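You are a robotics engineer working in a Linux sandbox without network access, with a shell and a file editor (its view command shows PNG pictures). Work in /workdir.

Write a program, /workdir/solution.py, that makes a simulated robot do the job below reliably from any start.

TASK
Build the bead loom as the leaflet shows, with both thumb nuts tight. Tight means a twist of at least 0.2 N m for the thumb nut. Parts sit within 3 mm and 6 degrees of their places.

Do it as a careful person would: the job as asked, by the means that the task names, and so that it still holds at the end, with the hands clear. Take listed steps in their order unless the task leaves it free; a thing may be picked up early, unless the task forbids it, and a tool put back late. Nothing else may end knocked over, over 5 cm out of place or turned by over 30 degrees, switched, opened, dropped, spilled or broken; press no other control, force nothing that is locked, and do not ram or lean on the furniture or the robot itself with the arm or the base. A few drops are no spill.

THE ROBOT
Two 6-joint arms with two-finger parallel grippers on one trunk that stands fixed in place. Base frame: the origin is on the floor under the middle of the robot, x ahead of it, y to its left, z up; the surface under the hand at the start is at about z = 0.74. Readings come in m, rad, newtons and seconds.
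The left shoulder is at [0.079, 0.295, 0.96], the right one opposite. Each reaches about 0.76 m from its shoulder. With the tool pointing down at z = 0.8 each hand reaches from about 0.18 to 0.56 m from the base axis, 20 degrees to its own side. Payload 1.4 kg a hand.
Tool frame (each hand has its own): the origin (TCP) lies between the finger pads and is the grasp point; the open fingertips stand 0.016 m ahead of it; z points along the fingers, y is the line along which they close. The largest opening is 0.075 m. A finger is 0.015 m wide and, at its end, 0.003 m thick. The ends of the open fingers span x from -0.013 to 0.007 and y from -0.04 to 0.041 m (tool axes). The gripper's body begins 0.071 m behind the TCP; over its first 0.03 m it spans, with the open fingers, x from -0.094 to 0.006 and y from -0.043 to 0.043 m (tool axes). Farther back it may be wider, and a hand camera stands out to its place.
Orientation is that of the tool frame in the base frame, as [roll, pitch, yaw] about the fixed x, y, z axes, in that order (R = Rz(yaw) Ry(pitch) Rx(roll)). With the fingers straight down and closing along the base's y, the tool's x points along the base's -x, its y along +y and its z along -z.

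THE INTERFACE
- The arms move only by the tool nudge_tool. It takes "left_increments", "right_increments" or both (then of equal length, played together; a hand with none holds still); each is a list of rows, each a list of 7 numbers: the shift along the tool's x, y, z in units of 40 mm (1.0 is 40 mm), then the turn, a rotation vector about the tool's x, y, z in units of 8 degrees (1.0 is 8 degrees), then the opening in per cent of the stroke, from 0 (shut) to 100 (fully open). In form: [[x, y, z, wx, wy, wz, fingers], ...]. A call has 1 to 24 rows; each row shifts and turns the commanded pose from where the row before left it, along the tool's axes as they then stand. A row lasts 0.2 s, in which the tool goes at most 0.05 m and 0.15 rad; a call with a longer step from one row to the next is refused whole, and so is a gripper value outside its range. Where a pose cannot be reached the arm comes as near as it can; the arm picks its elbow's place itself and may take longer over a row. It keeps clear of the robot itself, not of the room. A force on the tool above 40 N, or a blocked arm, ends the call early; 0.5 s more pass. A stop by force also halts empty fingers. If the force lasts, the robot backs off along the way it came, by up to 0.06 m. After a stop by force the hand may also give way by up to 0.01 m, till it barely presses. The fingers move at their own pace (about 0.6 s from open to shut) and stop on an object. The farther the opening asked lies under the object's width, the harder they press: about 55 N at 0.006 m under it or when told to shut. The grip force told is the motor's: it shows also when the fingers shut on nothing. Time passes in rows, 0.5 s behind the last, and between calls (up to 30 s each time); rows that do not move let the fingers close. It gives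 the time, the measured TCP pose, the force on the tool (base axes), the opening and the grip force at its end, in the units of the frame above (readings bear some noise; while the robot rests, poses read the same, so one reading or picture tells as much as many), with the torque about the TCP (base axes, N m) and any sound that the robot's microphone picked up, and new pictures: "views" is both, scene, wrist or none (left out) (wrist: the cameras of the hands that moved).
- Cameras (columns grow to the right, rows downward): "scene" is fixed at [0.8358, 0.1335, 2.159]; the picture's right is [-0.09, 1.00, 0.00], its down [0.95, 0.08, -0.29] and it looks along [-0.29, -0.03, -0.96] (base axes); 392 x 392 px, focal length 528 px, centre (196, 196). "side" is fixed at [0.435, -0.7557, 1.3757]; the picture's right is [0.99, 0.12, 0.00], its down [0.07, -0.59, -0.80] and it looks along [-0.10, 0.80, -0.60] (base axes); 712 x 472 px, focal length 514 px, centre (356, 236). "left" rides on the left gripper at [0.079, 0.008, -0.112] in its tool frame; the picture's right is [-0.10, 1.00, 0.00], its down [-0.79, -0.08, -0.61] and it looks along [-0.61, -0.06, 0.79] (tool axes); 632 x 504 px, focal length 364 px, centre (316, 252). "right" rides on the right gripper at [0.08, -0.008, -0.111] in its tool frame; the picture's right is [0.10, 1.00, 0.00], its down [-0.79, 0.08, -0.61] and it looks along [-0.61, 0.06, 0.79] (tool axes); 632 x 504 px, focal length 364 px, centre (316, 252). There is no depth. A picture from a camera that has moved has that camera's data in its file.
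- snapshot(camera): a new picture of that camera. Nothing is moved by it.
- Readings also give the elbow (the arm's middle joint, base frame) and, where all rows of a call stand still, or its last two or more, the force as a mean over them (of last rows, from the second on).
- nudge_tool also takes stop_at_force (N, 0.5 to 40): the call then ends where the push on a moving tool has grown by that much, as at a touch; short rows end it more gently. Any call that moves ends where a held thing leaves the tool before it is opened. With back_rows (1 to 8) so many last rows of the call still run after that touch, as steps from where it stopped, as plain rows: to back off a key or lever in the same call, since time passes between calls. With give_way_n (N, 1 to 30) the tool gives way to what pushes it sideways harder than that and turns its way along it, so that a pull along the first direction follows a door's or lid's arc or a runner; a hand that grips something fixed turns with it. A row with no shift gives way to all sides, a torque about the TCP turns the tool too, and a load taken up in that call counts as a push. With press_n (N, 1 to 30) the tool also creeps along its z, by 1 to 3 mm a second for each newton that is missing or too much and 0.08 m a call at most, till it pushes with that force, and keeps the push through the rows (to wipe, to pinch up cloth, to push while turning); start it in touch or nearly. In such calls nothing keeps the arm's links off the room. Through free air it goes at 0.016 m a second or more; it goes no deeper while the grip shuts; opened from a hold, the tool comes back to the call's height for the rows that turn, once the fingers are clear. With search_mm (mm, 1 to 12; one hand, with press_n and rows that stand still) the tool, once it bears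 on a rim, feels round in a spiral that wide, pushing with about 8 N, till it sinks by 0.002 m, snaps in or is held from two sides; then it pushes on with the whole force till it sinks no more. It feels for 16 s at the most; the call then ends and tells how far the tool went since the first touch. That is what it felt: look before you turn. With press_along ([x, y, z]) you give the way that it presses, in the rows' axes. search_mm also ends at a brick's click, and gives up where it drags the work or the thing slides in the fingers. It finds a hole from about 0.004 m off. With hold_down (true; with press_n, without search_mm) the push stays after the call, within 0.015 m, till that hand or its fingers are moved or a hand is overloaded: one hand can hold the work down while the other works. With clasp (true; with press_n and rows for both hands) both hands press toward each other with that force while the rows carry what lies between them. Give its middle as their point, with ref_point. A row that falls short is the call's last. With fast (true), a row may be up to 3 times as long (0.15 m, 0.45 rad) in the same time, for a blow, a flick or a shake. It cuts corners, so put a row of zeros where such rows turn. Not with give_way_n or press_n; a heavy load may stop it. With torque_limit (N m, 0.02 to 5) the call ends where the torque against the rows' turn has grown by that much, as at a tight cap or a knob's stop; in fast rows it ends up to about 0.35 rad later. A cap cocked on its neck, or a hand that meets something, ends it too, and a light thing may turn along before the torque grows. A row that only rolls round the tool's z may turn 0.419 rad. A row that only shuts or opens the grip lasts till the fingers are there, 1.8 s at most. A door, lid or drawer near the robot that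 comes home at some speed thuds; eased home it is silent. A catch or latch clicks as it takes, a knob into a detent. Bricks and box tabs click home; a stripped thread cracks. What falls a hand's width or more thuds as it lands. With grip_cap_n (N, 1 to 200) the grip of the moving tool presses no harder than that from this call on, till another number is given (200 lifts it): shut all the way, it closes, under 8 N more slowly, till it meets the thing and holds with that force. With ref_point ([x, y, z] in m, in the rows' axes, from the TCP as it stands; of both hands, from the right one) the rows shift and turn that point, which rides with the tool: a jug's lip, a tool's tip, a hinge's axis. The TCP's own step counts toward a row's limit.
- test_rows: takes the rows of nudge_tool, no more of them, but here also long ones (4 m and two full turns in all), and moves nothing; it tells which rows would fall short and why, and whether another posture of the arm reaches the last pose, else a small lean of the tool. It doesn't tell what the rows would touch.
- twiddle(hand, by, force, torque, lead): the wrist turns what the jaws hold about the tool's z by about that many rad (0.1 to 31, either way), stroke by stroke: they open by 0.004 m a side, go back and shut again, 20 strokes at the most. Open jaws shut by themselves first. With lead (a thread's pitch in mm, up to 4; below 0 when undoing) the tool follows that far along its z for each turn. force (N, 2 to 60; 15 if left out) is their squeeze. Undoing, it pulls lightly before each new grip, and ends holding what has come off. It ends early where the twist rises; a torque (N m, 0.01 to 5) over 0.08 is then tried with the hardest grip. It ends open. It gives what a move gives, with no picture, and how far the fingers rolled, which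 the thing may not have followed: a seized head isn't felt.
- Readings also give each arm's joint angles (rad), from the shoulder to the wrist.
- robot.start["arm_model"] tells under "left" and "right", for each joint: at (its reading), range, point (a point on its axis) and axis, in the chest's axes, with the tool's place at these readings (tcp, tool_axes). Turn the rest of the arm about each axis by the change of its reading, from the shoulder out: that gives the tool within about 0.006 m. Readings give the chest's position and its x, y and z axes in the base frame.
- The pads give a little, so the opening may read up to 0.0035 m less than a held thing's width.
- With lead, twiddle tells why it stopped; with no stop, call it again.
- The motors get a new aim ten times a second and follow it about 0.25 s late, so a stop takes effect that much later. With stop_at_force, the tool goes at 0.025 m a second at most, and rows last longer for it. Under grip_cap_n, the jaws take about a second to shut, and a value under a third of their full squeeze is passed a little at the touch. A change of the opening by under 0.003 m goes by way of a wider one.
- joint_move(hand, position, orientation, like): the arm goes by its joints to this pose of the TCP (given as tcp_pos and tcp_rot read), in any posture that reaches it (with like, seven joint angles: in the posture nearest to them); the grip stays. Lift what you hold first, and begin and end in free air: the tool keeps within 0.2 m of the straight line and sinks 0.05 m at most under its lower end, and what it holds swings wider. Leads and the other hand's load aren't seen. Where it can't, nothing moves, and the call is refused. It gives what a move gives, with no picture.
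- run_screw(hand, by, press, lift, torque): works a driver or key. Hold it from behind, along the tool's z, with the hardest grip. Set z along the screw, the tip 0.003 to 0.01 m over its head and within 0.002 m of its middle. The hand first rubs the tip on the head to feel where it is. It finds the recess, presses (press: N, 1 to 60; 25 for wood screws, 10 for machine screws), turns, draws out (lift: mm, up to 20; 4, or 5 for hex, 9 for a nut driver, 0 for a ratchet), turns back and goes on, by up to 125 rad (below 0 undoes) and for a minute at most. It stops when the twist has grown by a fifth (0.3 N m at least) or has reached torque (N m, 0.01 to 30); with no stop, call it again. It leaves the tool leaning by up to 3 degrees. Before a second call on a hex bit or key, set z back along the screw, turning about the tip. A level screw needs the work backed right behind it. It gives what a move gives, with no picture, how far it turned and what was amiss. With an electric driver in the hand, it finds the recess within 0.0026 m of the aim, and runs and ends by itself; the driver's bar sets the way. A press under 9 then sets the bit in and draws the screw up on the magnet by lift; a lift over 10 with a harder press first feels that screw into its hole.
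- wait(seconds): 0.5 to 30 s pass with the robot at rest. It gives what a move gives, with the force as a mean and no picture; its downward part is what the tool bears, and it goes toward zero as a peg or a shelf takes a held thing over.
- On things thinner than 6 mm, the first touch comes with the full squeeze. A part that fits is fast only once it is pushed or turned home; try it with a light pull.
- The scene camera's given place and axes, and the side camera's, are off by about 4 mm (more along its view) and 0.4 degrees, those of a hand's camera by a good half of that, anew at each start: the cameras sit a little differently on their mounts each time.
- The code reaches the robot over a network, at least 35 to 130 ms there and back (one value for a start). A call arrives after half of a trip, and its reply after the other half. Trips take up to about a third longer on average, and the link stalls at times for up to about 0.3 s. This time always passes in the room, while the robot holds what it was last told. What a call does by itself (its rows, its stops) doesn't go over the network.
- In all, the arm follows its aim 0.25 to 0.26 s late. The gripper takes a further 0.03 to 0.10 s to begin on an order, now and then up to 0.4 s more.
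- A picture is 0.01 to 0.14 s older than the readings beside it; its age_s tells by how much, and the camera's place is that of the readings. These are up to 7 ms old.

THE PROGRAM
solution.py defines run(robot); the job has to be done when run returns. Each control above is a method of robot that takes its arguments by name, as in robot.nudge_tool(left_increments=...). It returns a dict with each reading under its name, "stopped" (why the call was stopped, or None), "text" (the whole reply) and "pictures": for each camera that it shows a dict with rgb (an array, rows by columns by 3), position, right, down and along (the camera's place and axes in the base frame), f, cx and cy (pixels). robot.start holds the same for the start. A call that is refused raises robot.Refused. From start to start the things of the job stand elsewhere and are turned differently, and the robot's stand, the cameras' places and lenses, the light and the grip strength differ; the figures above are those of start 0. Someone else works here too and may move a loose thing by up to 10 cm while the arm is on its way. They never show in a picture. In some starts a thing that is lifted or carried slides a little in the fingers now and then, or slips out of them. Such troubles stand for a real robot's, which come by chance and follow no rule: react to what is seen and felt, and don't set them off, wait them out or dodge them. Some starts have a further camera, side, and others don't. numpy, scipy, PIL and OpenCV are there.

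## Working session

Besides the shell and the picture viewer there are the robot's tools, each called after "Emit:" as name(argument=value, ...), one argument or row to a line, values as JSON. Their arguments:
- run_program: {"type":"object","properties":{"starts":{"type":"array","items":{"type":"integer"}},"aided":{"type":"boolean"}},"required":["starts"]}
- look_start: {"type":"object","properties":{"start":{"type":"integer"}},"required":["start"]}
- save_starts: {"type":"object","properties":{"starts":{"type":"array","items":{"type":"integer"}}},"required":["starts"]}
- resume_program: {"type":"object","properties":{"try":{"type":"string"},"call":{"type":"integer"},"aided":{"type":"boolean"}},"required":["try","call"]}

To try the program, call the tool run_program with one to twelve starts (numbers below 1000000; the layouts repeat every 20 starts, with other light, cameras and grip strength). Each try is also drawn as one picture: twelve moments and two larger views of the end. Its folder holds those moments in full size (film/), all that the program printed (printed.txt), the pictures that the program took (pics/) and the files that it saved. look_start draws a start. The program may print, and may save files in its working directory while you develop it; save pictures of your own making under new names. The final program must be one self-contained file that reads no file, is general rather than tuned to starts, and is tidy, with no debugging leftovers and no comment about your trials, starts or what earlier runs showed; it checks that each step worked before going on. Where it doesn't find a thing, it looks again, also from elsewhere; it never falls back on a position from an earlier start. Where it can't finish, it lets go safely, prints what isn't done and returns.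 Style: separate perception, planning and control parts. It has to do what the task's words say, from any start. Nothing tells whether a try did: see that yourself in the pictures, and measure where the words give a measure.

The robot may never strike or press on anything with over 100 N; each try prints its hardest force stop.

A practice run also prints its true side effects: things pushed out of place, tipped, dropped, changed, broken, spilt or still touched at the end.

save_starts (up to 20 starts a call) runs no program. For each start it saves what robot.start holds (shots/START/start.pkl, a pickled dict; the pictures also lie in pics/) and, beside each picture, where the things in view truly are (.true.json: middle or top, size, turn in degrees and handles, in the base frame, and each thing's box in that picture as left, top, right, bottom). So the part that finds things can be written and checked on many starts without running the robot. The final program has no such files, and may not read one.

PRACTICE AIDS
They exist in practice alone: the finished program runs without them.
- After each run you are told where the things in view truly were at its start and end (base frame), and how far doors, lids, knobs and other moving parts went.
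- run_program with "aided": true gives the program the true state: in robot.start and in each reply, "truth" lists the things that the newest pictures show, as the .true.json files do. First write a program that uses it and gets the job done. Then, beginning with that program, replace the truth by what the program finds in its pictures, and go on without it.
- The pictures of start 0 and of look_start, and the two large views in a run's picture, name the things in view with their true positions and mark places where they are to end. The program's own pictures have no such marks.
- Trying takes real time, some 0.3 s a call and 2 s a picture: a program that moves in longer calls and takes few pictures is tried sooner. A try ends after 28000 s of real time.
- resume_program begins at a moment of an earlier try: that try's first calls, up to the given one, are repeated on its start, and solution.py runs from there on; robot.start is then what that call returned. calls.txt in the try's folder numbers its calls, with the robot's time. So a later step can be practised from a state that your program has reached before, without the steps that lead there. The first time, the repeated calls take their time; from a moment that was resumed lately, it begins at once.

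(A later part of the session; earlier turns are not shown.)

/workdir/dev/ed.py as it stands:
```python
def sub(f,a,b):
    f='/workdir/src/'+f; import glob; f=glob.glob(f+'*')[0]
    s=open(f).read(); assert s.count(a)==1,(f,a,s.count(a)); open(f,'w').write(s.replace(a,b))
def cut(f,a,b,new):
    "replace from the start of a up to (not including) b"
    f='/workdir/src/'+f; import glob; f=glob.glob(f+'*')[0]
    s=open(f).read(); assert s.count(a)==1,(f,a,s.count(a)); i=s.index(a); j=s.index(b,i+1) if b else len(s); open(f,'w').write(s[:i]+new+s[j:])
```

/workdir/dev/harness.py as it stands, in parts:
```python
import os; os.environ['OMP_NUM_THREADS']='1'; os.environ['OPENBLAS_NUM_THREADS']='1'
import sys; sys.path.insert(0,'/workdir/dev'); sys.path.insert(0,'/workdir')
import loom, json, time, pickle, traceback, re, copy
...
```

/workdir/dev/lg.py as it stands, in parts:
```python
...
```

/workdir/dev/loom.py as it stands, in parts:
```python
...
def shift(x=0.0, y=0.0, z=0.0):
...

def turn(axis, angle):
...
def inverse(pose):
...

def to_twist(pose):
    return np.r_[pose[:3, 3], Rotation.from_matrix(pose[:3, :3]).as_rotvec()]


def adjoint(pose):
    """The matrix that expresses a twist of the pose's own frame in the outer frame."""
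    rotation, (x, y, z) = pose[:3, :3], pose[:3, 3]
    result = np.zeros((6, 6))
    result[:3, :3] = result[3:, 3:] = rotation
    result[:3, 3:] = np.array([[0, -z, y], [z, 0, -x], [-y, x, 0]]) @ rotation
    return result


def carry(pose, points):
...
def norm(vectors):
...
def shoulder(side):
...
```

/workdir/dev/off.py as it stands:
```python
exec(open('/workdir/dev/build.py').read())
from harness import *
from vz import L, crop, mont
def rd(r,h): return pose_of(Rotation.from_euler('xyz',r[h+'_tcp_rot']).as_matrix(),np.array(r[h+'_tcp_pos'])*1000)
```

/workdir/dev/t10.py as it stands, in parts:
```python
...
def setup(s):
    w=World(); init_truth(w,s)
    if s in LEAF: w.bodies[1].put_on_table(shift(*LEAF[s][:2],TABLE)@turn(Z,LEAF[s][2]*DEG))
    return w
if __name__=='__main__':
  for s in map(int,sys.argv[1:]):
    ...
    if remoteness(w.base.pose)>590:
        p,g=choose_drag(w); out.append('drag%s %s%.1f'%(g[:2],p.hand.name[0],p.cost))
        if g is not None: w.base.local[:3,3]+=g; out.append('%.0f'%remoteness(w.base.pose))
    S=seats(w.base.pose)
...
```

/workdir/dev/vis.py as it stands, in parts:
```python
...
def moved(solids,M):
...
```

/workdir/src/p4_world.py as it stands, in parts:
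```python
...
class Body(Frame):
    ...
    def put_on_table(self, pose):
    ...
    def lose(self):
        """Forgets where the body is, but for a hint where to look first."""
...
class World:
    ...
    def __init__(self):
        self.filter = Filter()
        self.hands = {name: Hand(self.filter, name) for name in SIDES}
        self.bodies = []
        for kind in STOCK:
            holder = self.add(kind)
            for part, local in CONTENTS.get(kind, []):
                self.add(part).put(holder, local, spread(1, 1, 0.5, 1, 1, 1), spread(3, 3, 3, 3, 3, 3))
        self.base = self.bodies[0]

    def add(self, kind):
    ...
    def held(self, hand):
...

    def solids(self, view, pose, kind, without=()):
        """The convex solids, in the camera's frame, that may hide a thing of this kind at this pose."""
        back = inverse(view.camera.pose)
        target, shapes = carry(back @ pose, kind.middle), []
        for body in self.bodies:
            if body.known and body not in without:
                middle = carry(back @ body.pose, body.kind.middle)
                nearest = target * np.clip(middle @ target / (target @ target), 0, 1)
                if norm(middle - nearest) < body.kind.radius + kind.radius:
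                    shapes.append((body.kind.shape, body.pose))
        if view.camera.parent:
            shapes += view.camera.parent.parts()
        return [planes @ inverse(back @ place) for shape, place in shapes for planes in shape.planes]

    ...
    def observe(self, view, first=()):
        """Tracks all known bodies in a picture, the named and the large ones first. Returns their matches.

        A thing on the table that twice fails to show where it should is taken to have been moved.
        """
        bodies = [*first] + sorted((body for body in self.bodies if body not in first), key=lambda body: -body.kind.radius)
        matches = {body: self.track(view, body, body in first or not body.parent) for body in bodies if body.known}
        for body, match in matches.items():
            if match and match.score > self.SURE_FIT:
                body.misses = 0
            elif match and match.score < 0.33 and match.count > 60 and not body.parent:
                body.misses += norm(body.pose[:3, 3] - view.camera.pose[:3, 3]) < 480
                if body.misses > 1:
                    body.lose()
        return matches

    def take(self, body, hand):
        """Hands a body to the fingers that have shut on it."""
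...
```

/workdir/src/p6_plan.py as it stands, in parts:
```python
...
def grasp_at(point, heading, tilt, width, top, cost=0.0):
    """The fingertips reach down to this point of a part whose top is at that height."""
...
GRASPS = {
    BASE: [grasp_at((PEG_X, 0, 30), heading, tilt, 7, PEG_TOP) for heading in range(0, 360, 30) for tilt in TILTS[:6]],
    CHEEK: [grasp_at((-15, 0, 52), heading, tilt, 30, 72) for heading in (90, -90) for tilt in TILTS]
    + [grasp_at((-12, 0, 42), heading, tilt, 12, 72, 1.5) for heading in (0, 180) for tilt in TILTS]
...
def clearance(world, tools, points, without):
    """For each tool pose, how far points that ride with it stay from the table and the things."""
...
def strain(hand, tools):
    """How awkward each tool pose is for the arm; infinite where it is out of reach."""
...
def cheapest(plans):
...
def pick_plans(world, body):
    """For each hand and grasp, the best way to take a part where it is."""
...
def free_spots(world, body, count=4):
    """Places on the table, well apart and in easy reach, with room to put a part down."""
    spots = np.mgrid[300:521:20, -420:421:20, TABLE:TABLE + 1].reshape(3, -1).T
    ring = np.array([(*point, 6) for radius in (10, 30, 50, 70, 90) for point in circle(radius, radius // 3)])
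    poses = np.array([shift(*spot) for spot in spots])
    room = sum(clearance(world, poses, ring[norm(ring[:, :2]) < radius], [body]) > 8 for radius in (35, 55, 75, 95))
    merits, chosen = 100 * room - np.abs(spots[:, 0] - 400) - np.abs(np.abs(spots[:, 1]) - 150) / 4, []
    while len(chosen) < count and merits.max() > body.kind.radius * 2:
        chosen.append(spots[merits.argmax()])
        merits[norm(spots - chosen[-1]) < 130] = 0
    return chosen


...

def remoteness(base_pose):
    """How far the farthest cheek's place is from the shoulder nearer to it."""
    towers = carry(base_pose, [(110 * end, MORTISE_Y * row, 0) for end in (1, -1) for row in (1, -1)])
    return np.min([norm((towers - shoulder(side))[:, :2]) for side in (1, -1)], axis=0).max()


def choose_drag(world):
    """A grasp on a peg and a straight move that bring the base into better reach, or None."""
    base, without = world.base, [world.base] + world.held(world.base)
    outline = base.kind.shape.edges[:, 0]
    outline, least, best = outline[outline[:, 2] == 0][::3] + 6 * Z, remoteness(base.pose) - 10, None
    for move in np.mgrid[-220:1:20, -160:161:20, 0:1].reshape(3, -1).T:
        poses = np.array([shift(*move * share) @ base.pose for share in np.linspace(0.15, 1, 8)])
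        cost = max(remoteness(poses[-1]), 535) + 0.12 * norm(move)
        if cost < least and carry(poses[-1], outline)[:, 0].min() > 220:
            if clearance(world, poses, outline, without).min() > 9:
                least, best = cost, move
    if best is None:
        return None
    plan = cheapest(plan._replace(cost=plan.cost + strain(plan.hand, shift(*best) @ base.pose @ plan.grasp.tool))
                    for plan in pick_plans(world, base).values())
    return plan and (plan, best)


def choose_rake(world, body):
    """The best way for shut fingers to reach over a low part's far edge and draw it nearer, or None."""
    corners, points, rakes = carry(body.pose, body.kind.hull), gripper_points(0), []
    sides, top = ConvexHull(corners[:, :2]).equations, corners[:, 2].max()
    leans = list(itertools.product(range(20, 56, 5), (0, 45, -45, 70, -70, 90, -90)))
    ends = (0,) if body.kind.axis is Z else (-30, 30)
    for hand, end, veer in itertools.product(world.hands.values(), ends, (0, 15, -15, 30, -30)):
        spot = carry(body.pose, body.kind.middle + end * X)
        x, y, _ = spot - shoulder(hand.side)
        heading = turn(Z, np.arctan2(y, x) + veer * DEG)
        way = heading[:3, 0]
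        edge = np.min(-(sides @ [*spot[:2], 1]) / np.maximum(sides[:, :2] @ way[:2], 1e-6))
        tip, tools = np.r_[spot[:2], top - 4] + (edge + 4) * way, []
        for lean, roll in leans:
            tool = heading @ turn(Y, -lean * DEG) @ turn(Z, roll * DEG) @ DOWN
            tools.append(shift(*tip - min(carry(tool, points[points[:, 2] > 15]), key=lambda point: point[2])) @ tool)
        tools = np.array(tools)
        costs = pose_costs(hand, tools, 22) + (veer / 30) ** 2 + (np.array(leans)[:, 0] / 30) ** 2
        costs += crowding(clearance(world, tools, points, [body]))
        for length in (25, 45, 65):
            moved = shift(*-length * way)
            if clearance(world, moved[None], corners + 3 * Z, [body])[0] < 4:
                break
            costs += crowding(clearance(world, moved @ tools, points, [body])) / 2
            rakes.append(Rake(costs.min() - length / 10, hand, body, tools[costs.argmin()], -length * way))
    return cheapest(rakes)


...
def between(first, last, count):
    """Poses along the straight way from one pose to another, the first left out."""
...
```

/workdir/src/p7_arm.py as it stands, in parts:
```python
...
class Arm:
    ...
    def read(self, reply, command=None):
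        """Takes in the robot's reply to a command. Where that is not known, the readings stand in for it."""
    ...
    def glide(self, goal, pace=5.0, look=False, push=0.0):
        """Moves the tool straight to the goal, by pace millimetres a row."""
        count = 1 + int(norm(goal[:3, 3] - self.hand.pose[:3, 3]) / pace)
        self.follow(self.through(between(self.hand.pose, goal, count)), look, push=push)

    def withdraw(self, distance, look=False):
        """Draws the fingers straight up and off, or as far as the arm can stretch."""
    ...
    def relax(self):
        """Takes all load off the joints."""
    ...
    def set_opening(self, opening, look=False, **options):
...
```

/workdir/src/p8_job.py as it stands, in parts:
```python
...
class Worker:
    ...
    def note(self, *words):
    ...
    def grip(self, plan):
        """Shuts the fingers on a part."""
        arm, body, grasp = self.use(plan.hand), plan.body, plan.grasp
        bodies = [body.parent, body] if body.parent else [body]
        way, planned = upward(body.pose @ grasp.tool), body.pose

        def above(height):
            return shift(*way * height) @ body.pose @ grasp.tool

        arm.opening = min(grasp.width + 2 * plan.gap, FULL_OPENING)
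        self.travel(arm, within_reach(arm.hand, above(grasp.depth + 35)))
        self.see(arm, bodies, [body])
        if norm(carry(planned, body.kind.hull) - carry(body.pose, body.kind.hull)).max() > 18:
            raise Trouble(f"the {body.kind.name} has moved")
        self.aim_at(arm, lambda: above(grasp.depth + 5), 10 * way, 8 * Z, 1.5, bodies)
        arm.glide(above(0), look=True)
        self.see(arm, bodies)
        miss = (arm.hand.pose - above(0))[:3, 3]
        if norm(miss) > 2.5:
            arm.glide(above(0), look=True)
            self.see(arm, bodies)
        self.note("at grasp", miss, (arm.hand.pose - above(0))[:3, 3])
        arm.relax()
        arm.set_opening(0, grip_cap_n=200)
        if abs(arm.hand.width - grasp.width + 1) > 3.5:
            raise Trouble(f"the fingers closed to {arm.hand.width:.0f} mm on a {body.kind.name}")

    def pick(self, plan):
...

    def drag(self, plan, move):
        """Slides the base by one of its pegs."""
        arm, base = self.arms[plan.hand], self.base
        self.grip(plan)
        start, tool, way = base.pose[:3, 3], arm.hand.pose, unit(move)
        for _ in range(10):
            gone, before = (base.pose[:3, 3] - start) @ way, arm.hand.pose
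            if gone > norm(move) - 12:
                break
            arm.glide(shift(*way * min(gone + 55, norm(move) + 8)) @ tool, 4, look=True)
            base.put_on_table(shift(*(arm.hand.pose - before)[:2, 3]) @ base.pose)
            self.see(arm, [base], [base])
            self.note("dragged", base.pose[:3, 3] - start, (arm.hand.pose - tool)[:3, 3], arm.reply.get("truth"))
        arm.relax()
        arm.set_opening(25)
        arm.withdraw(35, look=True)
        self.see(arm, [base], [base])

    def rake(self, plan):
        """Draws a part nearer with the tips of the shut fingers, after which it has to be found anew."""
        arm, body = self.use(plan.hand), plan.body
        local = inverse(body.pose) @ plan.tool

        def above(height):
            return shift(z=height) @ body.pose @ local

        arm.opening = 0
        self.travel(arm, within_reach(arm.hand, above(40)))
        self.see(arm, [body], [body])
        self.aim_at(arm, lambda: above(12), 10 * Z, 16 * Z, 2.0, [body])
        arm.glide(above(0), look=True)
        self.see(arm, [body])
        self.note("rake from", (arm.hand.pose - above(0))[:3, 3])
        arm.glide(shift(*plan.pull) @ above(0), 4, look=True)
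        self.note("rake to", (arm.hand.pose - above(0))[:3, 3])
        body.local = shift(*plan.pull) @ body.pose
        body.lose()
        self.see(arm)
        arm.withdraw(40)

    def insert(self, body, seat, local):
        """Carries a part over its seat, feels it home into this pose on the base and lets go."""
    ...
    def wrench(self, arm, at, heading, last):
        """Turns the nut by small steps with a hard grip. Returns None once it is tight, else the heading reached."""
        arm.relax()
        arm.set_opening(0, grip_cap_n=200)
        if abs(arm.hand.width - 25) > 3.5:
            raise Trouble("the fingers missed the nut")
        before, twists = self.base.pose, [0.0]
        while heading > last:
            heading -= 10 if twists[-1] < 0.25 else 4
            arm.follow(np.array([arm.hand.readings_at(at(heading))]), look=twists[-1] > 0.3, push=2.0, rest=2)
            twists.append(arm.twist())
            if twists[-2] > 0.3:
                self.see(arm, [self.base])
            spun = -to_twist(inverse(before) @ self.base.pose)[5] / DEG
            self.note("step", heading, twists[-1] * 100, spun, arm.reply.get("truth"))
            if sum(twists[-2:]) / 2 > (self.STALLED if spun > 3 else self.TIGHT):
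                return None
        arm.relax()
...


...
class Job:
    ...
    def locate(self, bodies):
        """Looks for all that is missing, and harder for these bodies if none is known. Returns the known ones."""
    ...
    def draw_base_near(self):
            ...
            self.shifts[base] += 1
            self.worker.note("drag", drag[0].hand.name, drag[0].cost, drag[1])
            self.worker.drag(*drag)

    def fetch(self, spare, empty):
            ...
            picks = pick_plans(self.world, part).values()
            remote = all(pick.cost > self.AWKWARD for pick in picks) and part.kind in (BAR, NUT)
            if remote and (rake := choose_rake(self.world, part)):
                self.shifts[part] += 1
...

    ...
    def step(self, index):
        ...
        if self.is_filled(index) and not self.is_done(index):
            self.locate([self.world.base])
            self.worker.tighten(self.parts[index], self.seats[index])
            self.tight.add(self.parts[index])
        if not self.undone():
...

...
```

View /workdir/runs/020_start22/film.png

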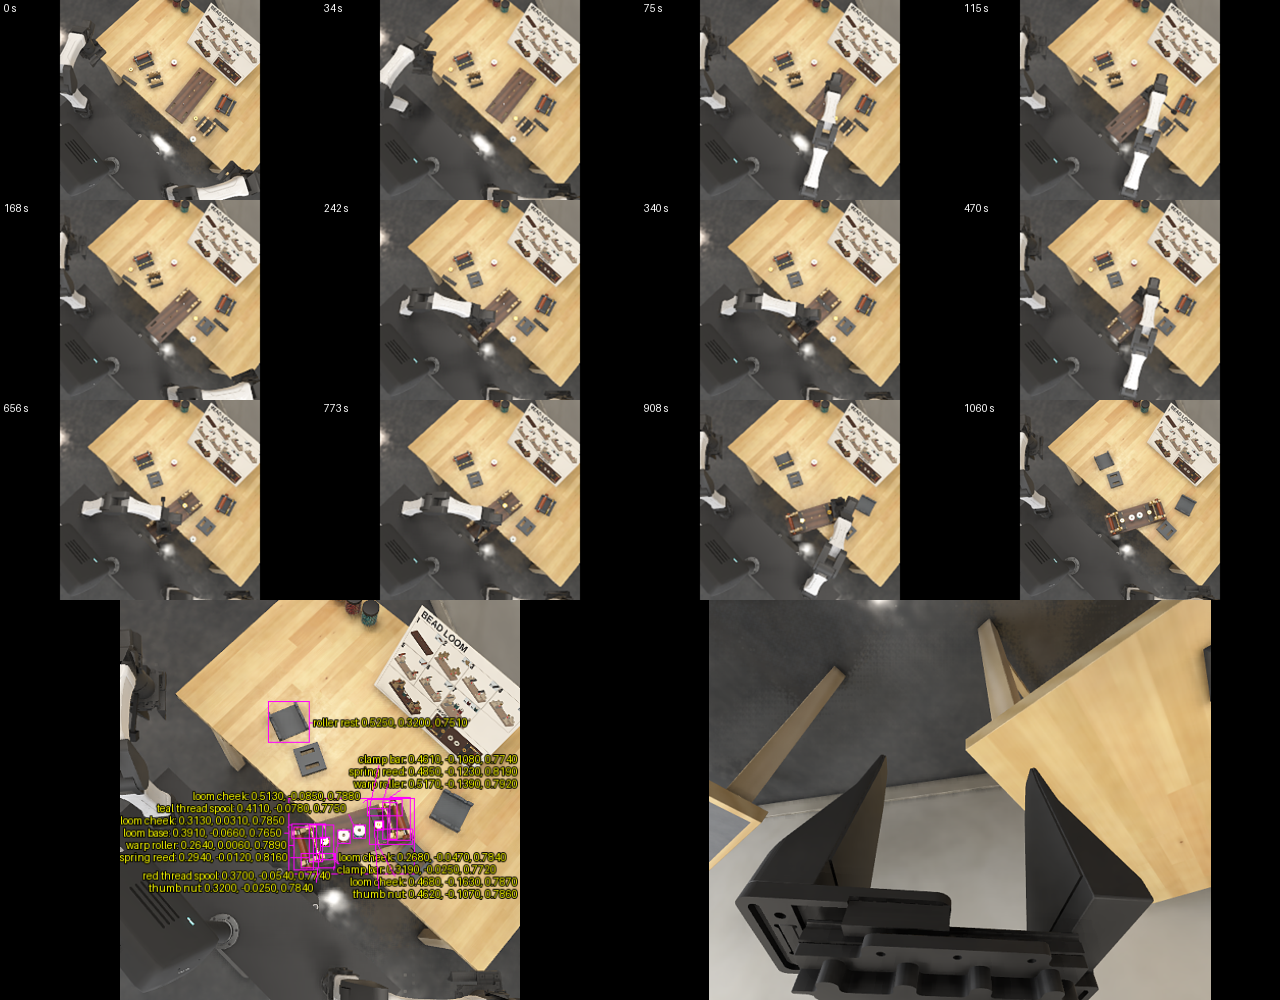

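```bash
cd /workdir; python - <<'EOF'
import json
for s in range(20):
    d=json.load(open(f'shots/{s}/pics/000_scene.true.json'))
    b=[t for t in d['things'] if 'base' in t['name']][0]
    print(s,list(d.keys()),b['centre'],b['yaw'],[k for k in b if k not in('name','centre','yaw','size','box')])
print(json.dumps(json.load(open('shots/2/pics/000_scene.true.json'))['things'][:1]))
EOF
ls shots/2 shots/2/pics; ls view | head -50
```

```text
0 ['time_s', 'things'] [0.484, 0.113, 0.766] -87.0 ['tilt', 'foot_top_z']
1 ['time_s', 'things'] [0.455, 0.099, 0.766] -93.0 ['tilt', 'foot_top_z']
2 ['time_s', 'things'] [0.56, -0.043, 0.766] 5.0 ['tilt', 'foot_top_z']
3 ['time_s', 'things'] [0.515, 0.041, 0.766] -90.0 ['tilt', 'foot_top_z']
4 ['time_s', 'things'] [0.471, 0.048, 0.766] -85.0 ['tilt', 'foot_top_z']
5 ['time_s', 'things'] [0.525, 0.019, 0.766] 95.0 ['tilt', 'foot_top_z']
6 ['time_s', 'things'] [0.515, 0.035, 0.766] 91.0 ['tilt', 'foot_top_z']
7 ['time_s', 'things'] [0.499, -0.001, 0.766] -90.0 ['tilt', 'foot_top_z']
8 ['time_s', 'things'] [0.522, 0.033, 0.766] -89.0 ['tilt', 'foot_top_z']
9 ['time_s', 'things'] [0.458, -0.063, 0.766] -94.0 ['tilt', 'foot_top_z']
10 ['time_s', 'things'] [0.48, 0.03, 0.766] -90.0 ['tilt', 'foot_top_z']
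11 ['time_s', 'things'] [0.487, 0.065, 0.766] -92.0 ['tilt', 'foot_top_z']
12 ['time_s', 'things'] [0.474, 0.084, 0.766] -88.0 ['tilt', 'foot_top_z']
13 ['time_s', 'things'] [0.511, 0.115, 0.766] -91.0 ['tilt', 'foot_top_z']
14 ['time_s', 'things'] [0.511, -0.032, 0.766] -92.0 ['tilt', 'foot_top_z']
15 ['time_s', 'things'] [0.472, 0.12, 0.766] -76.0 ['tilt', 'foot_top_z']
16 ['time_s', 'things'] [0.512, 0.065, 0.766] -85.0 ['tilt', 'foot_top_z']
17 ['time_s', 'things'] [0.472, 0.047, 0.766] -86.0 ['tilt', 'foot_top_z']
18 ['time_s', 'things'] [0.475, -0.01, 0.766] -81.0 ['tilt', 'foot_top_z']
19 ['time_s', 'things'] [0.546, -0.033, 0.766] 115.0 ['tilt', 'foot_top_z']
[{"name": "loom base", "centre": [0.56, -0.043, 0.766], "size": [0.35, 0.128, 0.052], "yaw": 5.0, "tilt": 0, "foot_top_z": [0.74, 0.792], "box": [109, 116, 223, 222]}]
shots/2:
pics
start.pkl

shots/2/pics:
000_left.json
000_left.png
000_left.true.json
000_right.json
000_right.png
000_right.true.json
000_scene.json
000_scene.png
000_scene.true.json
000_side.json
000_side.png
000_side.true.json
m.png
m2.png
m3.png
scenes.png
sides.png
```

Emit:
look_start(
  start=22,
)

```text
clock: 0.0
left_tcp_pos: [0.2632, 0.4646, 0.9576]
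left_tcp_rot: [-3.14, -0.019, -3.135]
left_wrist_force: [-0.3, -0.4, -0.8]
left_wrist_torque: [-0.04, -0.05, 0.02]
left_width: 0.0748
left_gripper_force: 0.0
left_joint angles: [-0.583, 0.115, 0.0, 1.798, 1.248, 1.581, -0.576]
left_elbow: [0.1045, 0.3269, 1.2236]
right_tcp_pos: [0.2619, -0.4617, 1.0038]
right_tcp_rot: [-3.135, -0.003, 3.131]
right_wrist_force: [0.0, -0.2, -0.4]
right_wrist_torque: [-0.03, -0.02, -0.01]
right_width: 0.0751
right_gripper_force: 0.1
right_joint angles: [-0.579, 0.087, 0.0, 1.641, 1.412, 1.578, -0.569]
right_elbow: [0.0963, -0.3261, 1.2232]
chest position: [-0.0001, -0.0003, 0.96]
chest axes: [[1.0, 0.0, 0.0], [0.0, 1.0, 0.0], [0.0, 0.0, 1.0]]
pictures: runs/021_start22/pics/000_scene.png, runs/021_start22/pics/000_right.png, runs/021_start22/pics/000_left.png, runs/021_start22/pics/000_side.png
```

View /workdir/runs/021_start22/pics/000_scene.png

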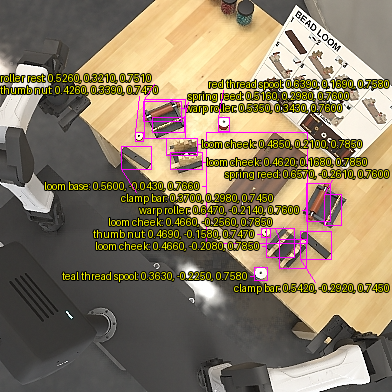

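```bash
cd /workdir; python - <<'EOF'
import cv2,numpy as np,glob
fs=sorted(glob.glob('runs/020_start22/pics/*_left.png'))
ims=[cv2.imread(f) for f in fs[1:7]]
cv2.imwrite('view/m.png',np.vstack([np.hstack(ims[:3]),np.hstack(ims[3:])]))
EOF
```

```text
(no output)
```

View /workdir/view/m.png

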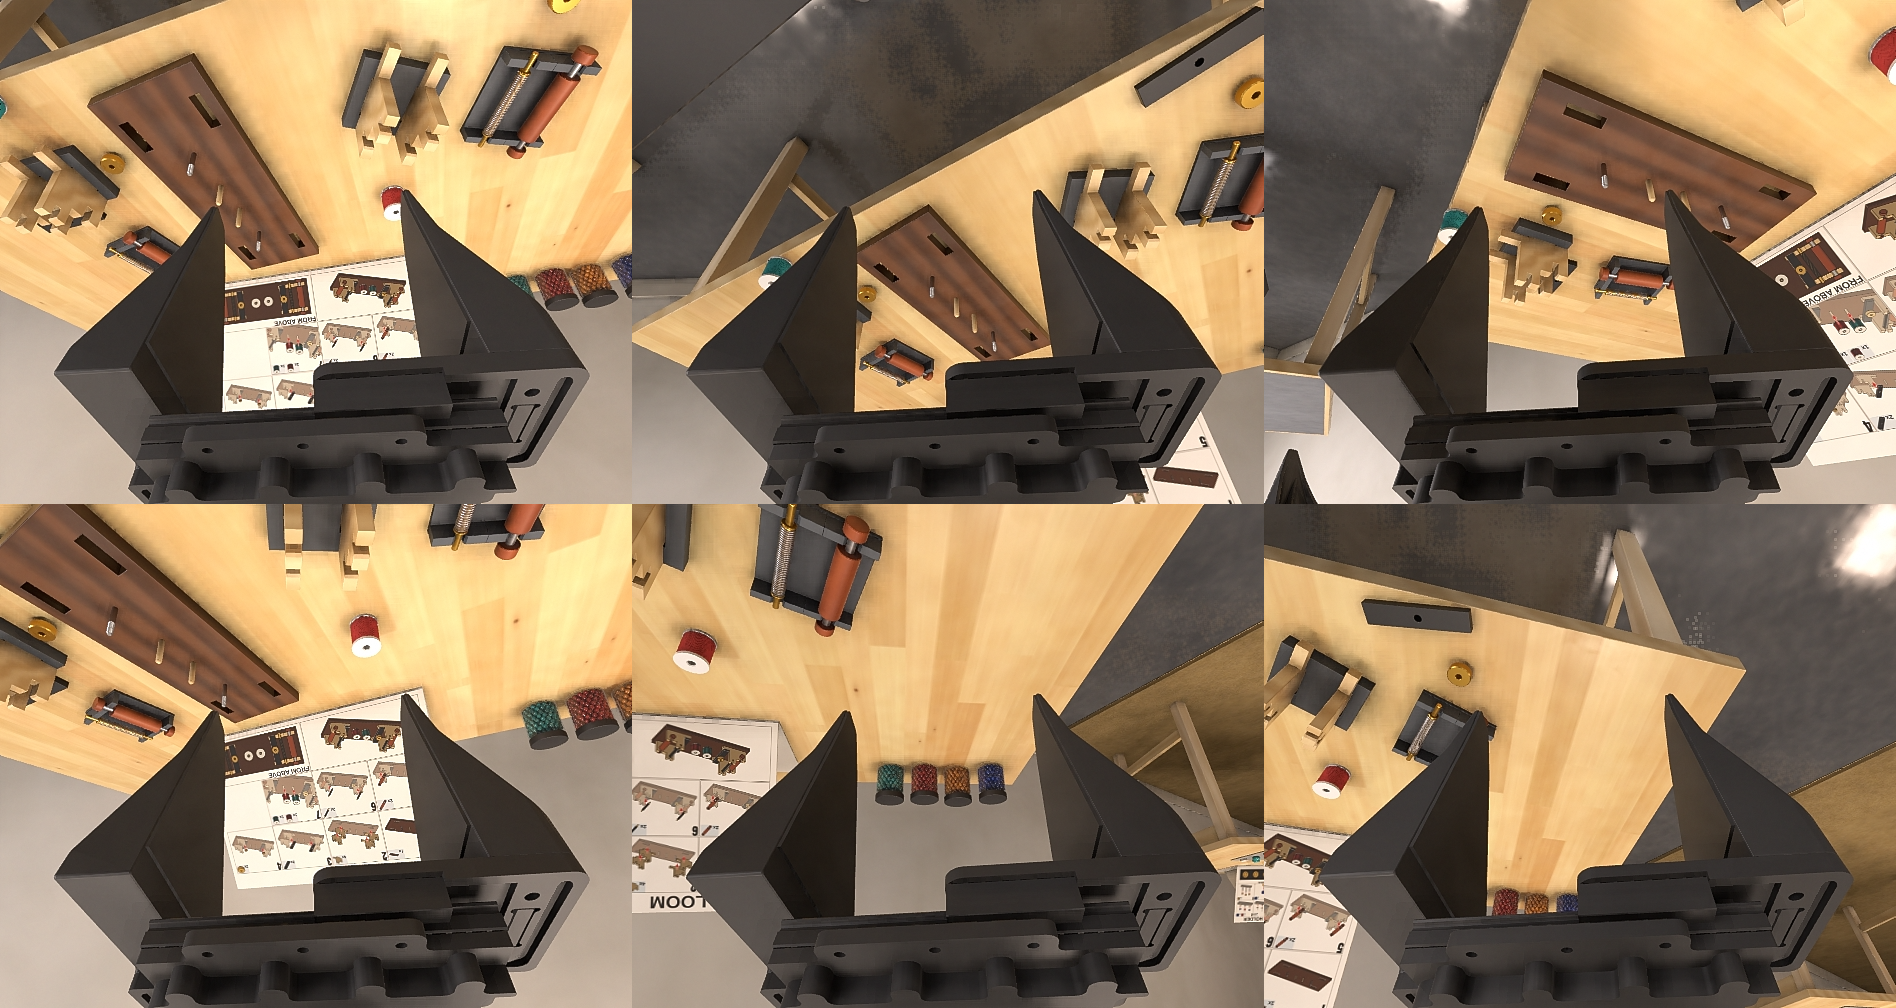

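```bash
cd /workdir; python dev/m.py 3 0.65 - 020_start33:123,124,125,138,139,140; grep -v "   see" runs/020_start31/log.txt | sed -n '/done 6/,/in hand/p' | cut -c1-160
```

```text
[224 546s] done 6
[224 546s] rake nut 10.38 left -1.76 [-35.   54.8  -0. ]
[228 559s] aim [-0.4 -3.1  5.1] 0.47
[229 561s] aim [-2.3 -2.9  1.8] 0.23
[230 563s] aim [-2.6 -2.8 -1.2] 0.48
[231 564s] aim [ 2.6 -2.   6.6] 0.80
[232 566s] aim [-2.  -0.7 -2.5] 0.40
[233 568s] rake from [-1.4 -0.6 -0.1]
[234 572s] rake to [-34.2  53.5   1.4]
[234 572s] LOST nut [633.2  39.3 740.4]
[235 574s] done 7
[238 582s] found nut [664.7 -10.7 740. ] 0.00
[238 582s] plan nut left 6.55 8 26
[239 585s] TROUBLE the nut has moved
[242 590s] rake nut 9.18 left -1.22 [-63.2  15.2  -0. ]
[246 603s] aim [-13.5   2.5  -7.1] 0.26
[246 603s] TROUBLE the left arm is too short
[249 608s] rake nut 14.67 left -1.40 [-35.2  54.6  -0. ]
[254 625s] aim [ 3.8 -1.9  8.6] 1.04
[255 626s] aim [-1.8  0.8 -4.8] 0.55
[256 628s] aim [-1.3  1.2 -2.3] 0.37
[257 630s] rake from [-0.4  0.1  0.6]
[258 634s] rake to [-39.8  53.6   0.3]
[258 634s] LOST nut [631.9  42.9 739.7]
[259 636s] done 7
[262 644s] found nut [660.8  -5.4 740. ] -0.00
[262 644s] plan nut left 8.57 8 26
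[264 649s] aim [-4.7  2.9 -6.6] 1.08
[265 651s] aim [-4.4  0.7 -8.2] 0.90
[266 654s] aim [-0.5 -1.2  2.5] 0.19
[268 657s] at grasp [-2.8 -0.8 -1.6] [-0.6 -2.7  1.1]
[271 661s] in hand [-3.9  2.8 -0.8  0.6  0.4  0.2] 24.70
```

View /workdir/view/m.png

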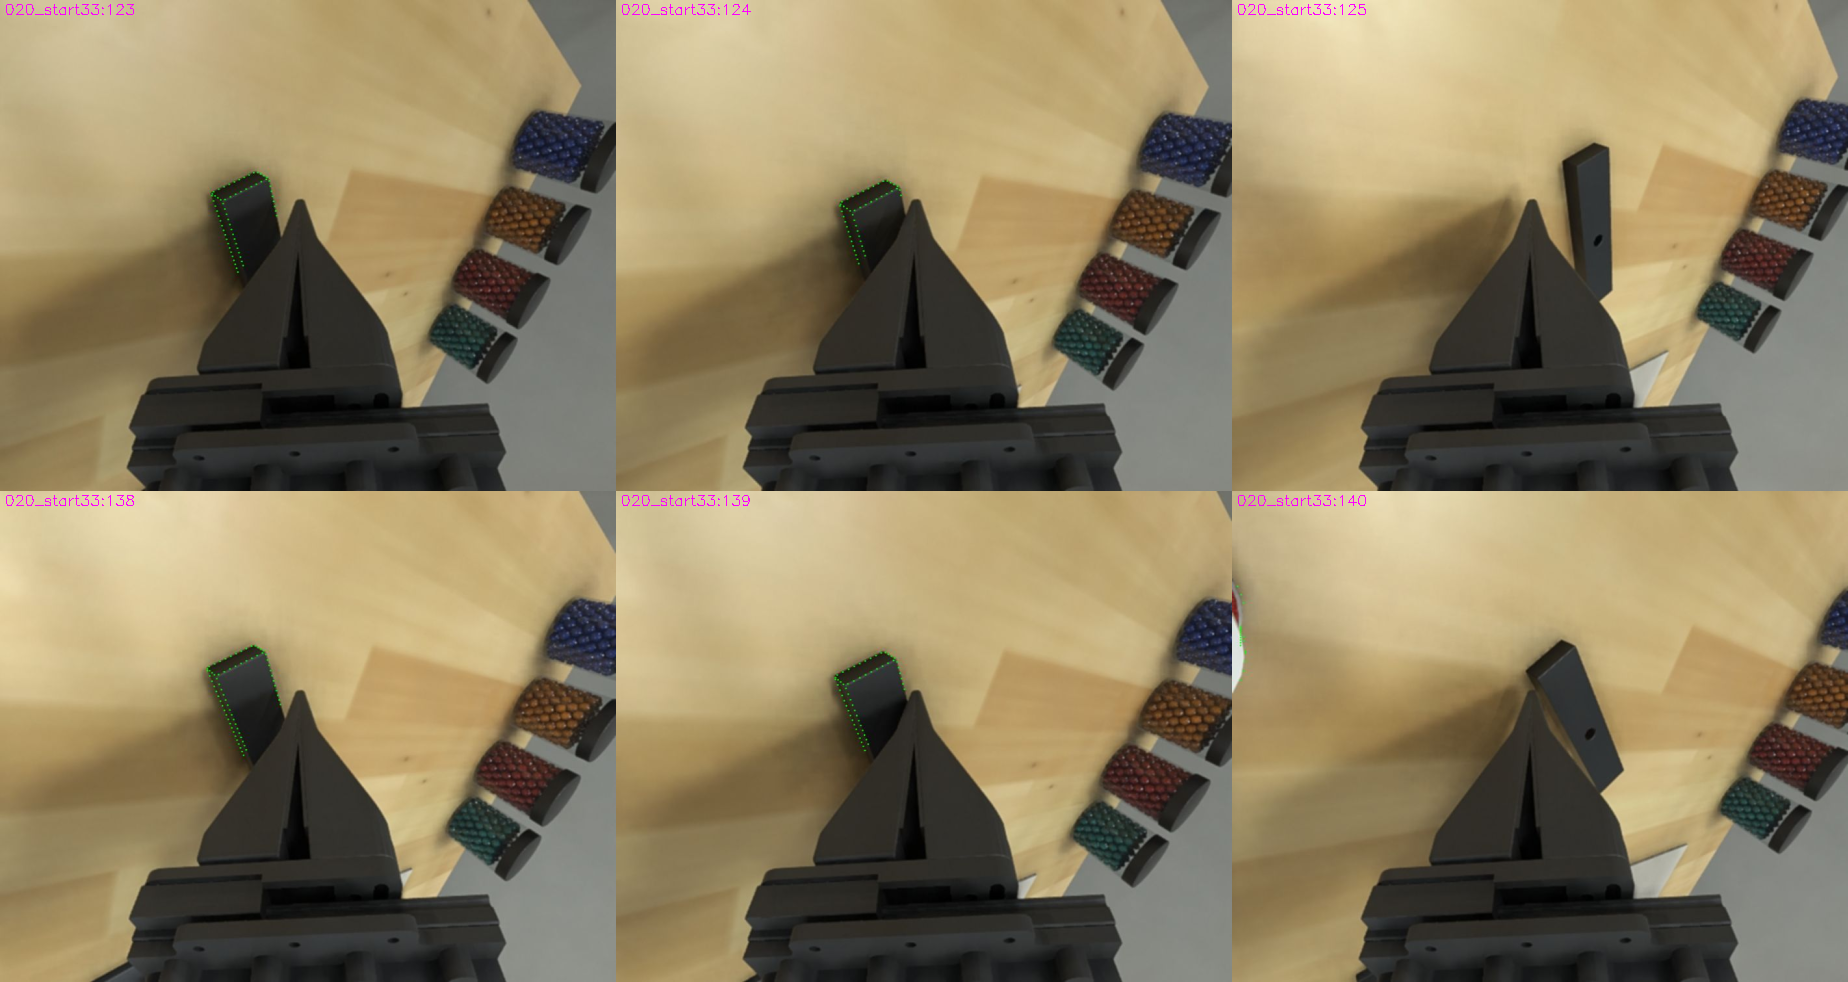

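```bash
cd /workdir; python dev/lg.py 020_start22 160 304 'stroke|step|end|nut at' 170 | sed 's/0\.7[0-9]*\]/]/g' | cut -c1-175
```

```text
162 strokes right 20 460 300
167 stroke 0 [-1.6 1.8 2.2] [0.2 0.1 1.3] [B-3.0, N792:44.0]
168 end 300 [-0.5 0.4 0.1] 5.00 25.40
170 stroke 160 [-0.6 2 1.5] [-0.3 0.6 0.4] [B-3.0, N792:-116.0]
171 end 300 [-0.2 -0 0.1] 5.00 25.20
173 stroke 320 [-1.2 2.1 1.1] [-0.3 0.7 -] [B-3.0, N791:85.0]
174 end 300 [-1 -1.2 -4.7] 2.00 24.80
176 stroke 480 [0.1 2.8 1.7] [-0.4 1 0.8] [B-3.0, N791:-74.0]
177 end 300 [-0.2 -1.5 0] 5.00 25.20
179 stroke 640 [-0.7 2 1.1] [-0.4 1 -] [B-3.0, N79:128.0]
180 end 300 [-0.3 -1.6 -1.7] 7.00 25.60
183 stroke 800 [0.8 3.3 1] [-0.2 0.8 1.1] [B-3.0, N79:-30.0]
184 end 300 [-0.5 -1.2 -0.6] 2.00 25.30
186 stroke 960 [-1 2.6 2.4] [0.2 -0.7 0.4] [B-3.0, N789:173.0]
187 end 300 [-1.2 -0.1 -2.3] 7.00 25.30
189 stroke 1120 [-0.3 2.6 1.4] [0.7 -1.1 0.2] [B-3.0, N789:15.0]
190 end 300 [-0.8 0 -1] 6.00 25.20
192 stroke 1280 [-1.5 2.7 1.6] [-0.3 -0.2 0.4] [B-3.0, N789:-142.0]
193 end 300 [-0.7 -0.9 -1.3] 8.00 25.20
195 stroke 1440 [-1.6 2.3 1.6] [-1 -0.9 -0.6] [B-3.0, N788:59.0]
196 end 300 [-1 -0.4 -1.9] 3.00 25.50
198 stroke 1600 [-1.3 2 1] [-1 0.9 0.1] [B-3.0, N788:-99.0]
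199 end 300 [-0.6 -1.1 -1.7] 5.00 25.00
202 stroke 1760 [-0.5 2.5 2.5] [0.7 -0.4 1.2] [B-3.0, N787:103.0]
203 end 300 [-0.9 -0.1 -1.7] 5.00 25.30
205 stroke 1920 [-0.3 2.1 2.2] [-0.2 1.7 0.9] [B-3.0, N787:-53.0]
206 end 300 [-0.2 -1.3 0.6] 4.00 25.20
208 stroke 2080 [-1 2.3 1.8] [-0.3 1.7 0.8] [B-3.0, N786:148.0]
209 end 300 [-0.3 -1.2 -1.2] 5.00 25.20
211 stroke 2240 [-0.8 1.9 1.4] [-0.1 -0.1 0.2] [B-3.0, N786:35.0]
214 step 450 21.00 -0.00 [B-4.0, N786:25.0]
215 step 440 34.00 -0.00 [B-4.0, N786:17.0]
216 step 436 29.00 -0.00 [B-4.0, N786:13.0]
217 step 432 34.00 -0.00 [B-4.0, N786:9.0]
218 step 428 42.00 -0.00 [B-4.0, N786:5.0]
219 step 424 43.00 0.00 [B-4.0, N786:2.0]
220 step 420 47.00 -0.00 [B-4.0, N786:-2.0]
221 step 416 46.00 2.60 [B-6.0, N786:-6.0]
222 step 412 56.00 4.60 [B-8.0, N786:-11.0]
225 nut at [0.1 -0.1 -0.3] [B-8.0, N786:-11.0]
242 strokes left 15 215 55
247 stroke 0 [0 3.6 -0.5] [-0.2 -1.4 0.1] [B-8.0, N79:110.0, N786:-11.0]
248 end 55 [1.1 1.1 -2.1] 3.00 25.30
250 stroke 160 [0 1.8 0.2] [1.7 -1.1 0.9] [B-8.0, N79:-50.0, N786:-11.0]
251 end 55 [-0 -0.4 0.1] 7.00 25.10
253 stroke 320 [-0.1 2.6 -0.5] [1.6 -0.2 0.4] [B-8.0, N79:150.0, N786:-11.0]
254 end 55 [-0 -0.7 -] 1.00 25.00
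256 stroke 480 [1.3 2 -0.2] [1.3 -0.8 0.6] [B-8.0, N789:-10.0, N786:-11.0]
257 end 55 [0.2 0.1 -] 4.00 25.30
259 stroke 640 [1.2 1.8 -0] [0.6 -1 ] [B-8.0, N789:-168.0, N786:-11.0]
260 end 55 [-0.3 -0.3 -1] 4.00 25.10
263 stroke 800 [-0.5 2.5 0.1] [1.3 -0.3 0.4] [B-8.0, N788:34.0, N786:-11.0]
264 end 55 [-0.5 -0.8 -0.4] 4.00 25.10
266 stroke 960 [1.3 1.7 0.5] [1.2 -1.4 0.3] [B-8.0, N788:-125.0, N786:-11.0]
267 end 55 [0.8 0.6 -1.7] 3.00 25.40
269 stroke 1120 [0.4 2.5 -0] [1.6 -0.1 -0] [B-8.0, N787:76.0, N786:-11.0]
270 end 55 [0.2 -0.5 -1.1] 7.00 25.70
272 stroke 1280 [0.2 2.7 -0.3] [1.1 -0.4 0.5] [B-7.0, N787:-83.0, N786:-11.0]
273 end 55 [-0.3 -0.8 -] 5.00 25.50
275 stroke 1440 [1.4 1.2 -0.6] [0.9 -0.6 0.2] [B-7.0, N786:117.0, N786:-11.0]
276 end 55 [-0.6 -1.4 -0.9] 5.00 25.50
278 stroke 1600 [0.4 3.1 -0.1] [1.3 -0.9 0.4] [B-7.0, N786:-43.0, N786:-11.0]
279 end 55 [-0.1 -0.4 -2.3] 4.00 25.00
282 stroke 1760 [0.3 1.4 -] [0.8 0.6 0.9] [B-7.0, N786:157.0, N786:-11.0]
283 end 55 [-0.5 -0.6 -1.2] 3.00 25.20
285 stroke 1920 [0.9 2.9 0.4] [1.6 -0.2 1] [B-7.0, N785:-3.0, N786:-11.0]
286 end 55 [-0.4 -0.6 -0.9] 6.00 24.90
288 stroke 2080 [0.2 3.7 -0] [1.4 0 1.5] [B-7.0, N785:-163.0, N786:-11.0]
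289 end 55 [0.8 0.5 -0.1] 4.00 25.60
291 stroke 2240 [1.1 1.8 -0.1] [1.5 0.8 0.5] [B-8.0, N784:99.0, N786:-11.0]
294 step 205 19.00 -0.00 [B-9.0, N784:91.0, N786:-12.0]
295 step 195 29.00 -0.00 [B-9.0, N784:81.0, N786:-13.0]
296 step 191 31.00 -0.00 [B-9.0, N784:78.0, N786:-13.0]
297 step 187 33.00 3.40 [B-11.0, N784:74.0, N786:-14.0]
298 step 183 39.00 6.28 [B-14.0, N784:67.0, N786:-17.0]
299 step 179 23.00 11.02 [B-19.0, N784:59.0, N787:-22.0]
300 step 169 49.00 11.02 [B-28.0, N784:47.0, N789:-31.0]
301 step 165 44.00 10.98 [B-31.0, N784:43.0, N79:-34.0]
304 nut at [-0 0 -0.3] [B-30.0, N784:43.0, N786:-33.0]
```

```bash
cd /workdir; cat > /tmp/e2.py <<'EOF'
import sys; sys.path.insert(0,'/workdir/dev')
from ed import *
sub('p0','''def to_twist(pose):''','''def levelled(pose):
    """The nearest pose that lies flat on the table."""
    return shift(*pose[:2, 3], TABLE) @ turn(Z, np.arctan2(pose[1, 0], pose[0, 0]))


def to_twist(pose):''')
sub('p0','''def adjoint(pose):''','''def separation(first, last, radius):
    """How far a point within this radius moves, at most, from one pose to the other."""
    twist = to_twist(inverse(first) @ last)
    return norm(twist[:3]) + radius * norm(twist[3:])


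def adjoint(pose):''')
sub('p4','''        self.base = self.bodies[0]
''','''        self.base, self.borders = self.bodies[0], None
''')
sub('p4','''    def solids(self, view''','''    def mark_borders(self):
        """Takes the ground that the things span as the part of the table that is sure to be there."""
        corners = np.vstack([carry(body.pose, body.kind.hull) for body in self.bodies if body.known])
        self.borders = ConvexHull(corners[:, :2]).equations

    def overhang(self, points):
        """How far points lie outside the borders."""
        return (points[..., :2] @ self.borders[:, :2].T + self.borders[:, 2]).max(-1)

    def solids(self, view''')
sub('p8','''        self.locate([self.world.base])
        self.seats,''','''        self.locate([self.world.base])
        self.world.mark_borders()
        self.seats,''')
sub('p6','''    BASE: [grasp_at((PEG_X, 0, 30), heading, tilt, 7, PEG_TOP) for heading in range(0, 360, 30) for tilt in TILTS[:6]],
''','''    BASE: [grasp_at((0, 0, 30), 90, tilt, 2 * PEG_X + 7, PEG_TOP) for tilt in TILTS],
''')
sub('p6','''    spots = np.mgrid[300:521:20, -420:421:20, TABLE:TABLE + 1].reshape(3, -1).T
''','''    spots = np.mgrid[300:561:20, -460:461:20, TABLE:TABLE + 1].reshape(3, -1).T
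''')
sub('p6','''    merits, chosen = 100 * room - np.abs(spots[:, 0] - 400) - np.abs(np.abs(spots[:, 1]) - 150) / 4, []
''','''    merits = 100 * room - np.abs(spots[:, 0] - 430) - np.abs(np.abs(spots[:, 1]) - 150) / 4
    merits, chosen = merits * (world.overhang(spots) < -body.kind.radius / 2 - 15), []
''')
cut('p6','def remoteness(','def choose_rake','''def remoteness(base_pose):
    """How far the farthest cheek's place is from the shoulder nearer to it."""
    towers = carry(base_pose, [(110 * end, MORTISE_Y * row, 0) for end in (1, -1) for row in (1, -1)])
    return np.min([norm((towers - shoulder(side))[:, :2]) for side in (1, -1)], axis=0).max()


def choose_drag(world):
    """A grasp on the pegs, and a pose in better reach to which the base can slide, or None."""
    base, without = world.base, [world.base] + world.held(world.base)
    outline = base.kind.shape.edges[:, 0]
    outline, goals = outline[outline[:, 2] == 0][::3] + 6 * Z, []
    for x, y, angle in itertools.product(range(-160, 1, 20), range(-100, 101, 20), range(-90, 91, 10)):
        goal = shift(x, y) @ base.pose @ turn(Z, angle * DEG)
        cost = max(remoteness(goal), 540) + 50 * goal[0, 0] ** 2 + 0.1 * separation(base.pose, goal, 100)
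        if remoteness(goal) < remoteness(base.pose) - 15 and world.overhang(carry(goal, outline)).max() < 25:
            goals.append((cost, goal))
    plans = pick_plans(world, base).values()
    for _, goal in sorted(goals, key=lambda item: item[0]):
        path = np.array(between(base.pose, goal, 8))
        if clearance(world, path[-1:], outline, without)[0] > 12 and clearance(world, path, outline, without).min() > 10:
            plan = cheapest(plan._replace(cost=plan.cost + strain(plan.hand, path @ plan.grasp.tool).max()) for plan in plans)
            if plan:
                return plan, goal
    return None


''')
sub('p6','''np.r_[spot[:2], top - 4] + (edge + 4) * way, []''','''np.r_[spot[:2], top - 7] + (edge + 6) * way, []''')
sub('p6','''            if clearance(world, moved[None], corners + 3 * Z, [body])[0] < 4:
''','''            if clearance(world, moved[None], corners + 3 * Z, [body])[0] < 4 or world.overhang(carry(moved, spot)) > 10:
''')
sub('p7','''        count = 1 + int(norm(goal[:3, 3] - self.hand.pose[:3, 3]) / pace)
''','''        count = 1 + int(separation(self.hand.pose, goal, 50) / pace)
''')
cut('p8','    def drag(self','    def rake(self','''    def drag(self, plan, goal):
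        """Slides the base by its pegs."""
        arm, base = self.arms[plan.hand], self.base
        self.grip(plan)
        hold = inverse(base.pose) @ arm.hand.pose
        for pose in between(base.pose, goal, 1 + int(separation(base.pose, goal, 150) / 50)):
            arm.glide(pose @ hold, 3, look=True)
            base.put_on_table(levelled(arm.hand.pose @ inverse(hold)))
            self.see(arm, [base], [base])
            self.note("dragged", to_twist(inverse(pose) @ base.pose) * [1, 1, 1, 57, 57, 57], arm.reply.get("truth"))
        arm.relax()
        arm.set_opening(FULL_OPENING)
        arm.withdraw(35, look=True)
        self.see(arm, [base], [base])

''')
sub('p8','''        arm.glide(above(0), look=True)
        self.see(arm, [body])
        self.note("rake from", (arm.hand.pose - above(0))[:3, 3])
        arm.glide(shift(*plan.pull) @ above(0), 4, look=True)
''','''        arm.glide(above(-2), 3, push=1.5)
        self.note("rake from", (arm.hand.pose - above(0))[:3, 3])
        arm.glide(shift(*plan.pull) @ above(-3), 4, look=True, push=1.5)
''')
sub('p8','''        body.lose()
        self.see(arm)
        arm.withdraw(40)
''','''        body.lose()
        self.see(arm)
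        arm.withdraw(40)
''')
sub('p8','''            remote = all(pick.cost > self.AWKWARD for pick in picks) and part.kind in (BAR, NUT)
            if remote and''','''            remote = all(pick.cost > {BAR: self.AWKWARD, NUT: 20}.get(part.kind, np.inf) for pick in picks)
            if remote and part.kind in (BAR, NUT) and''')
sub('p8','''self.worker.note("drag", drag[0].hand.name, drag[0].cost, drag[1])''','''self.worker.note("drag", drag[0].hand.name, drag[0].cost, drag[1][:2])''')
sub('p8','''            if sum(twists[-2:]) / 2 > (self.STALLED if spun > 3 else self.TIGHT):''','''            if sum(twists[-2:]) / 2 > (self.STALLED if spun > 3 else self.TIGHT) or spun > 8:''')
s=open('/workdir/dev/t10.py').read()
s=s.replace("    return w\n","    w.mark_borders(); return w\n")
s=s.replace("""        p,g=choose_drag(w); out.append('drag%s %s%.1f'%(g[:2],p.hand.name[0],p.cost))
        if g is not None: w.base.local[:3,3]+=g;""","""        p,g=choose_drag(w); out.append('drag%s %.0f %s%.1f %.0fs'%(g[:2,3],np.degrees(np.arctan2(g[1,0],g[0,0])),p.hand.name[0],p.cost,time.time()-t))
        if g is not None: w.base.local=g;""")
open('/workdir/dev/t10.py','w').write(s)
EOF
python /tmp/e2.py; cd dev; python t10.py 2 19 13 11 5 15
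```

```text
2 drag[500. -23.] -45 r6.4 1s 596 chL1.2 chR0.4 chR2.2 chR0.6 baL1.0 baR1.6 nuL0.1 [l20:160] nuR1.0 [r25:125] roL0.7 roR1.7 reL0.4 reR1.1 teR0.0 reL3.1 10s
19 drag[506. -33.] 95 r0.6 0s 529 chL1.2 chL0.4 chR0.8 chR0.4 baL2.9 baR0.3 nuL0.1 [l20:160] nuR0.0 [r20:160] roL0.3 roR1.0 reL0.2 reR1.1 teR0.3 reL2.2 11s
13 chL0.8 chL1.1 chL2.1 chR0.6 baL0.2 ba--- rake(l -4.2 [-57.7 -30. ] tilt 40) stage(None 0s) nuL0.4 [l20:170] nuR0.4 [l20:145] roL0.5 roR14.0 stage(14.8 5s) reL0.5 reR5.4 teR1.5 reL0.2 16s
11 chL0.6 chL0.4 chR1.1 chR0.2 baL0.7 baR0.7 nuL0.0 [l20:160] nu--- rake(l -0.8 [-35.6  54.4] tilt 50) stage(None 1s) [r20:160] roL1.2 roR3.6 reL2.4 reR1.6 teR0.7 reL0.1 12s
5 chL2.2 chL0.3 chR3.0 chL3.7 baL7.5 rake(l -5.2 [-63.3 -14.6] tilt 30) stage(1.4 1s) baR0.8 nuL0.1 [l20:160] nuR0.2 [r20:140] roL0.8 roR0.3 reL0.6 reR0.4 teR0.8 reL2.1 12s
15 chL0.4 chL0.7 chR2.0 chR0.4 baL0.8 baL7.4 rake(l -0.6 [-4.7 64.8] tilt 25) stage(2.9 1s) nuL0.1 [l20:160] nuR0.4 [l20:165] roL0.2 roR0.5 reL0.1 reR0.7 teR1.0 reL0.0 13s
```

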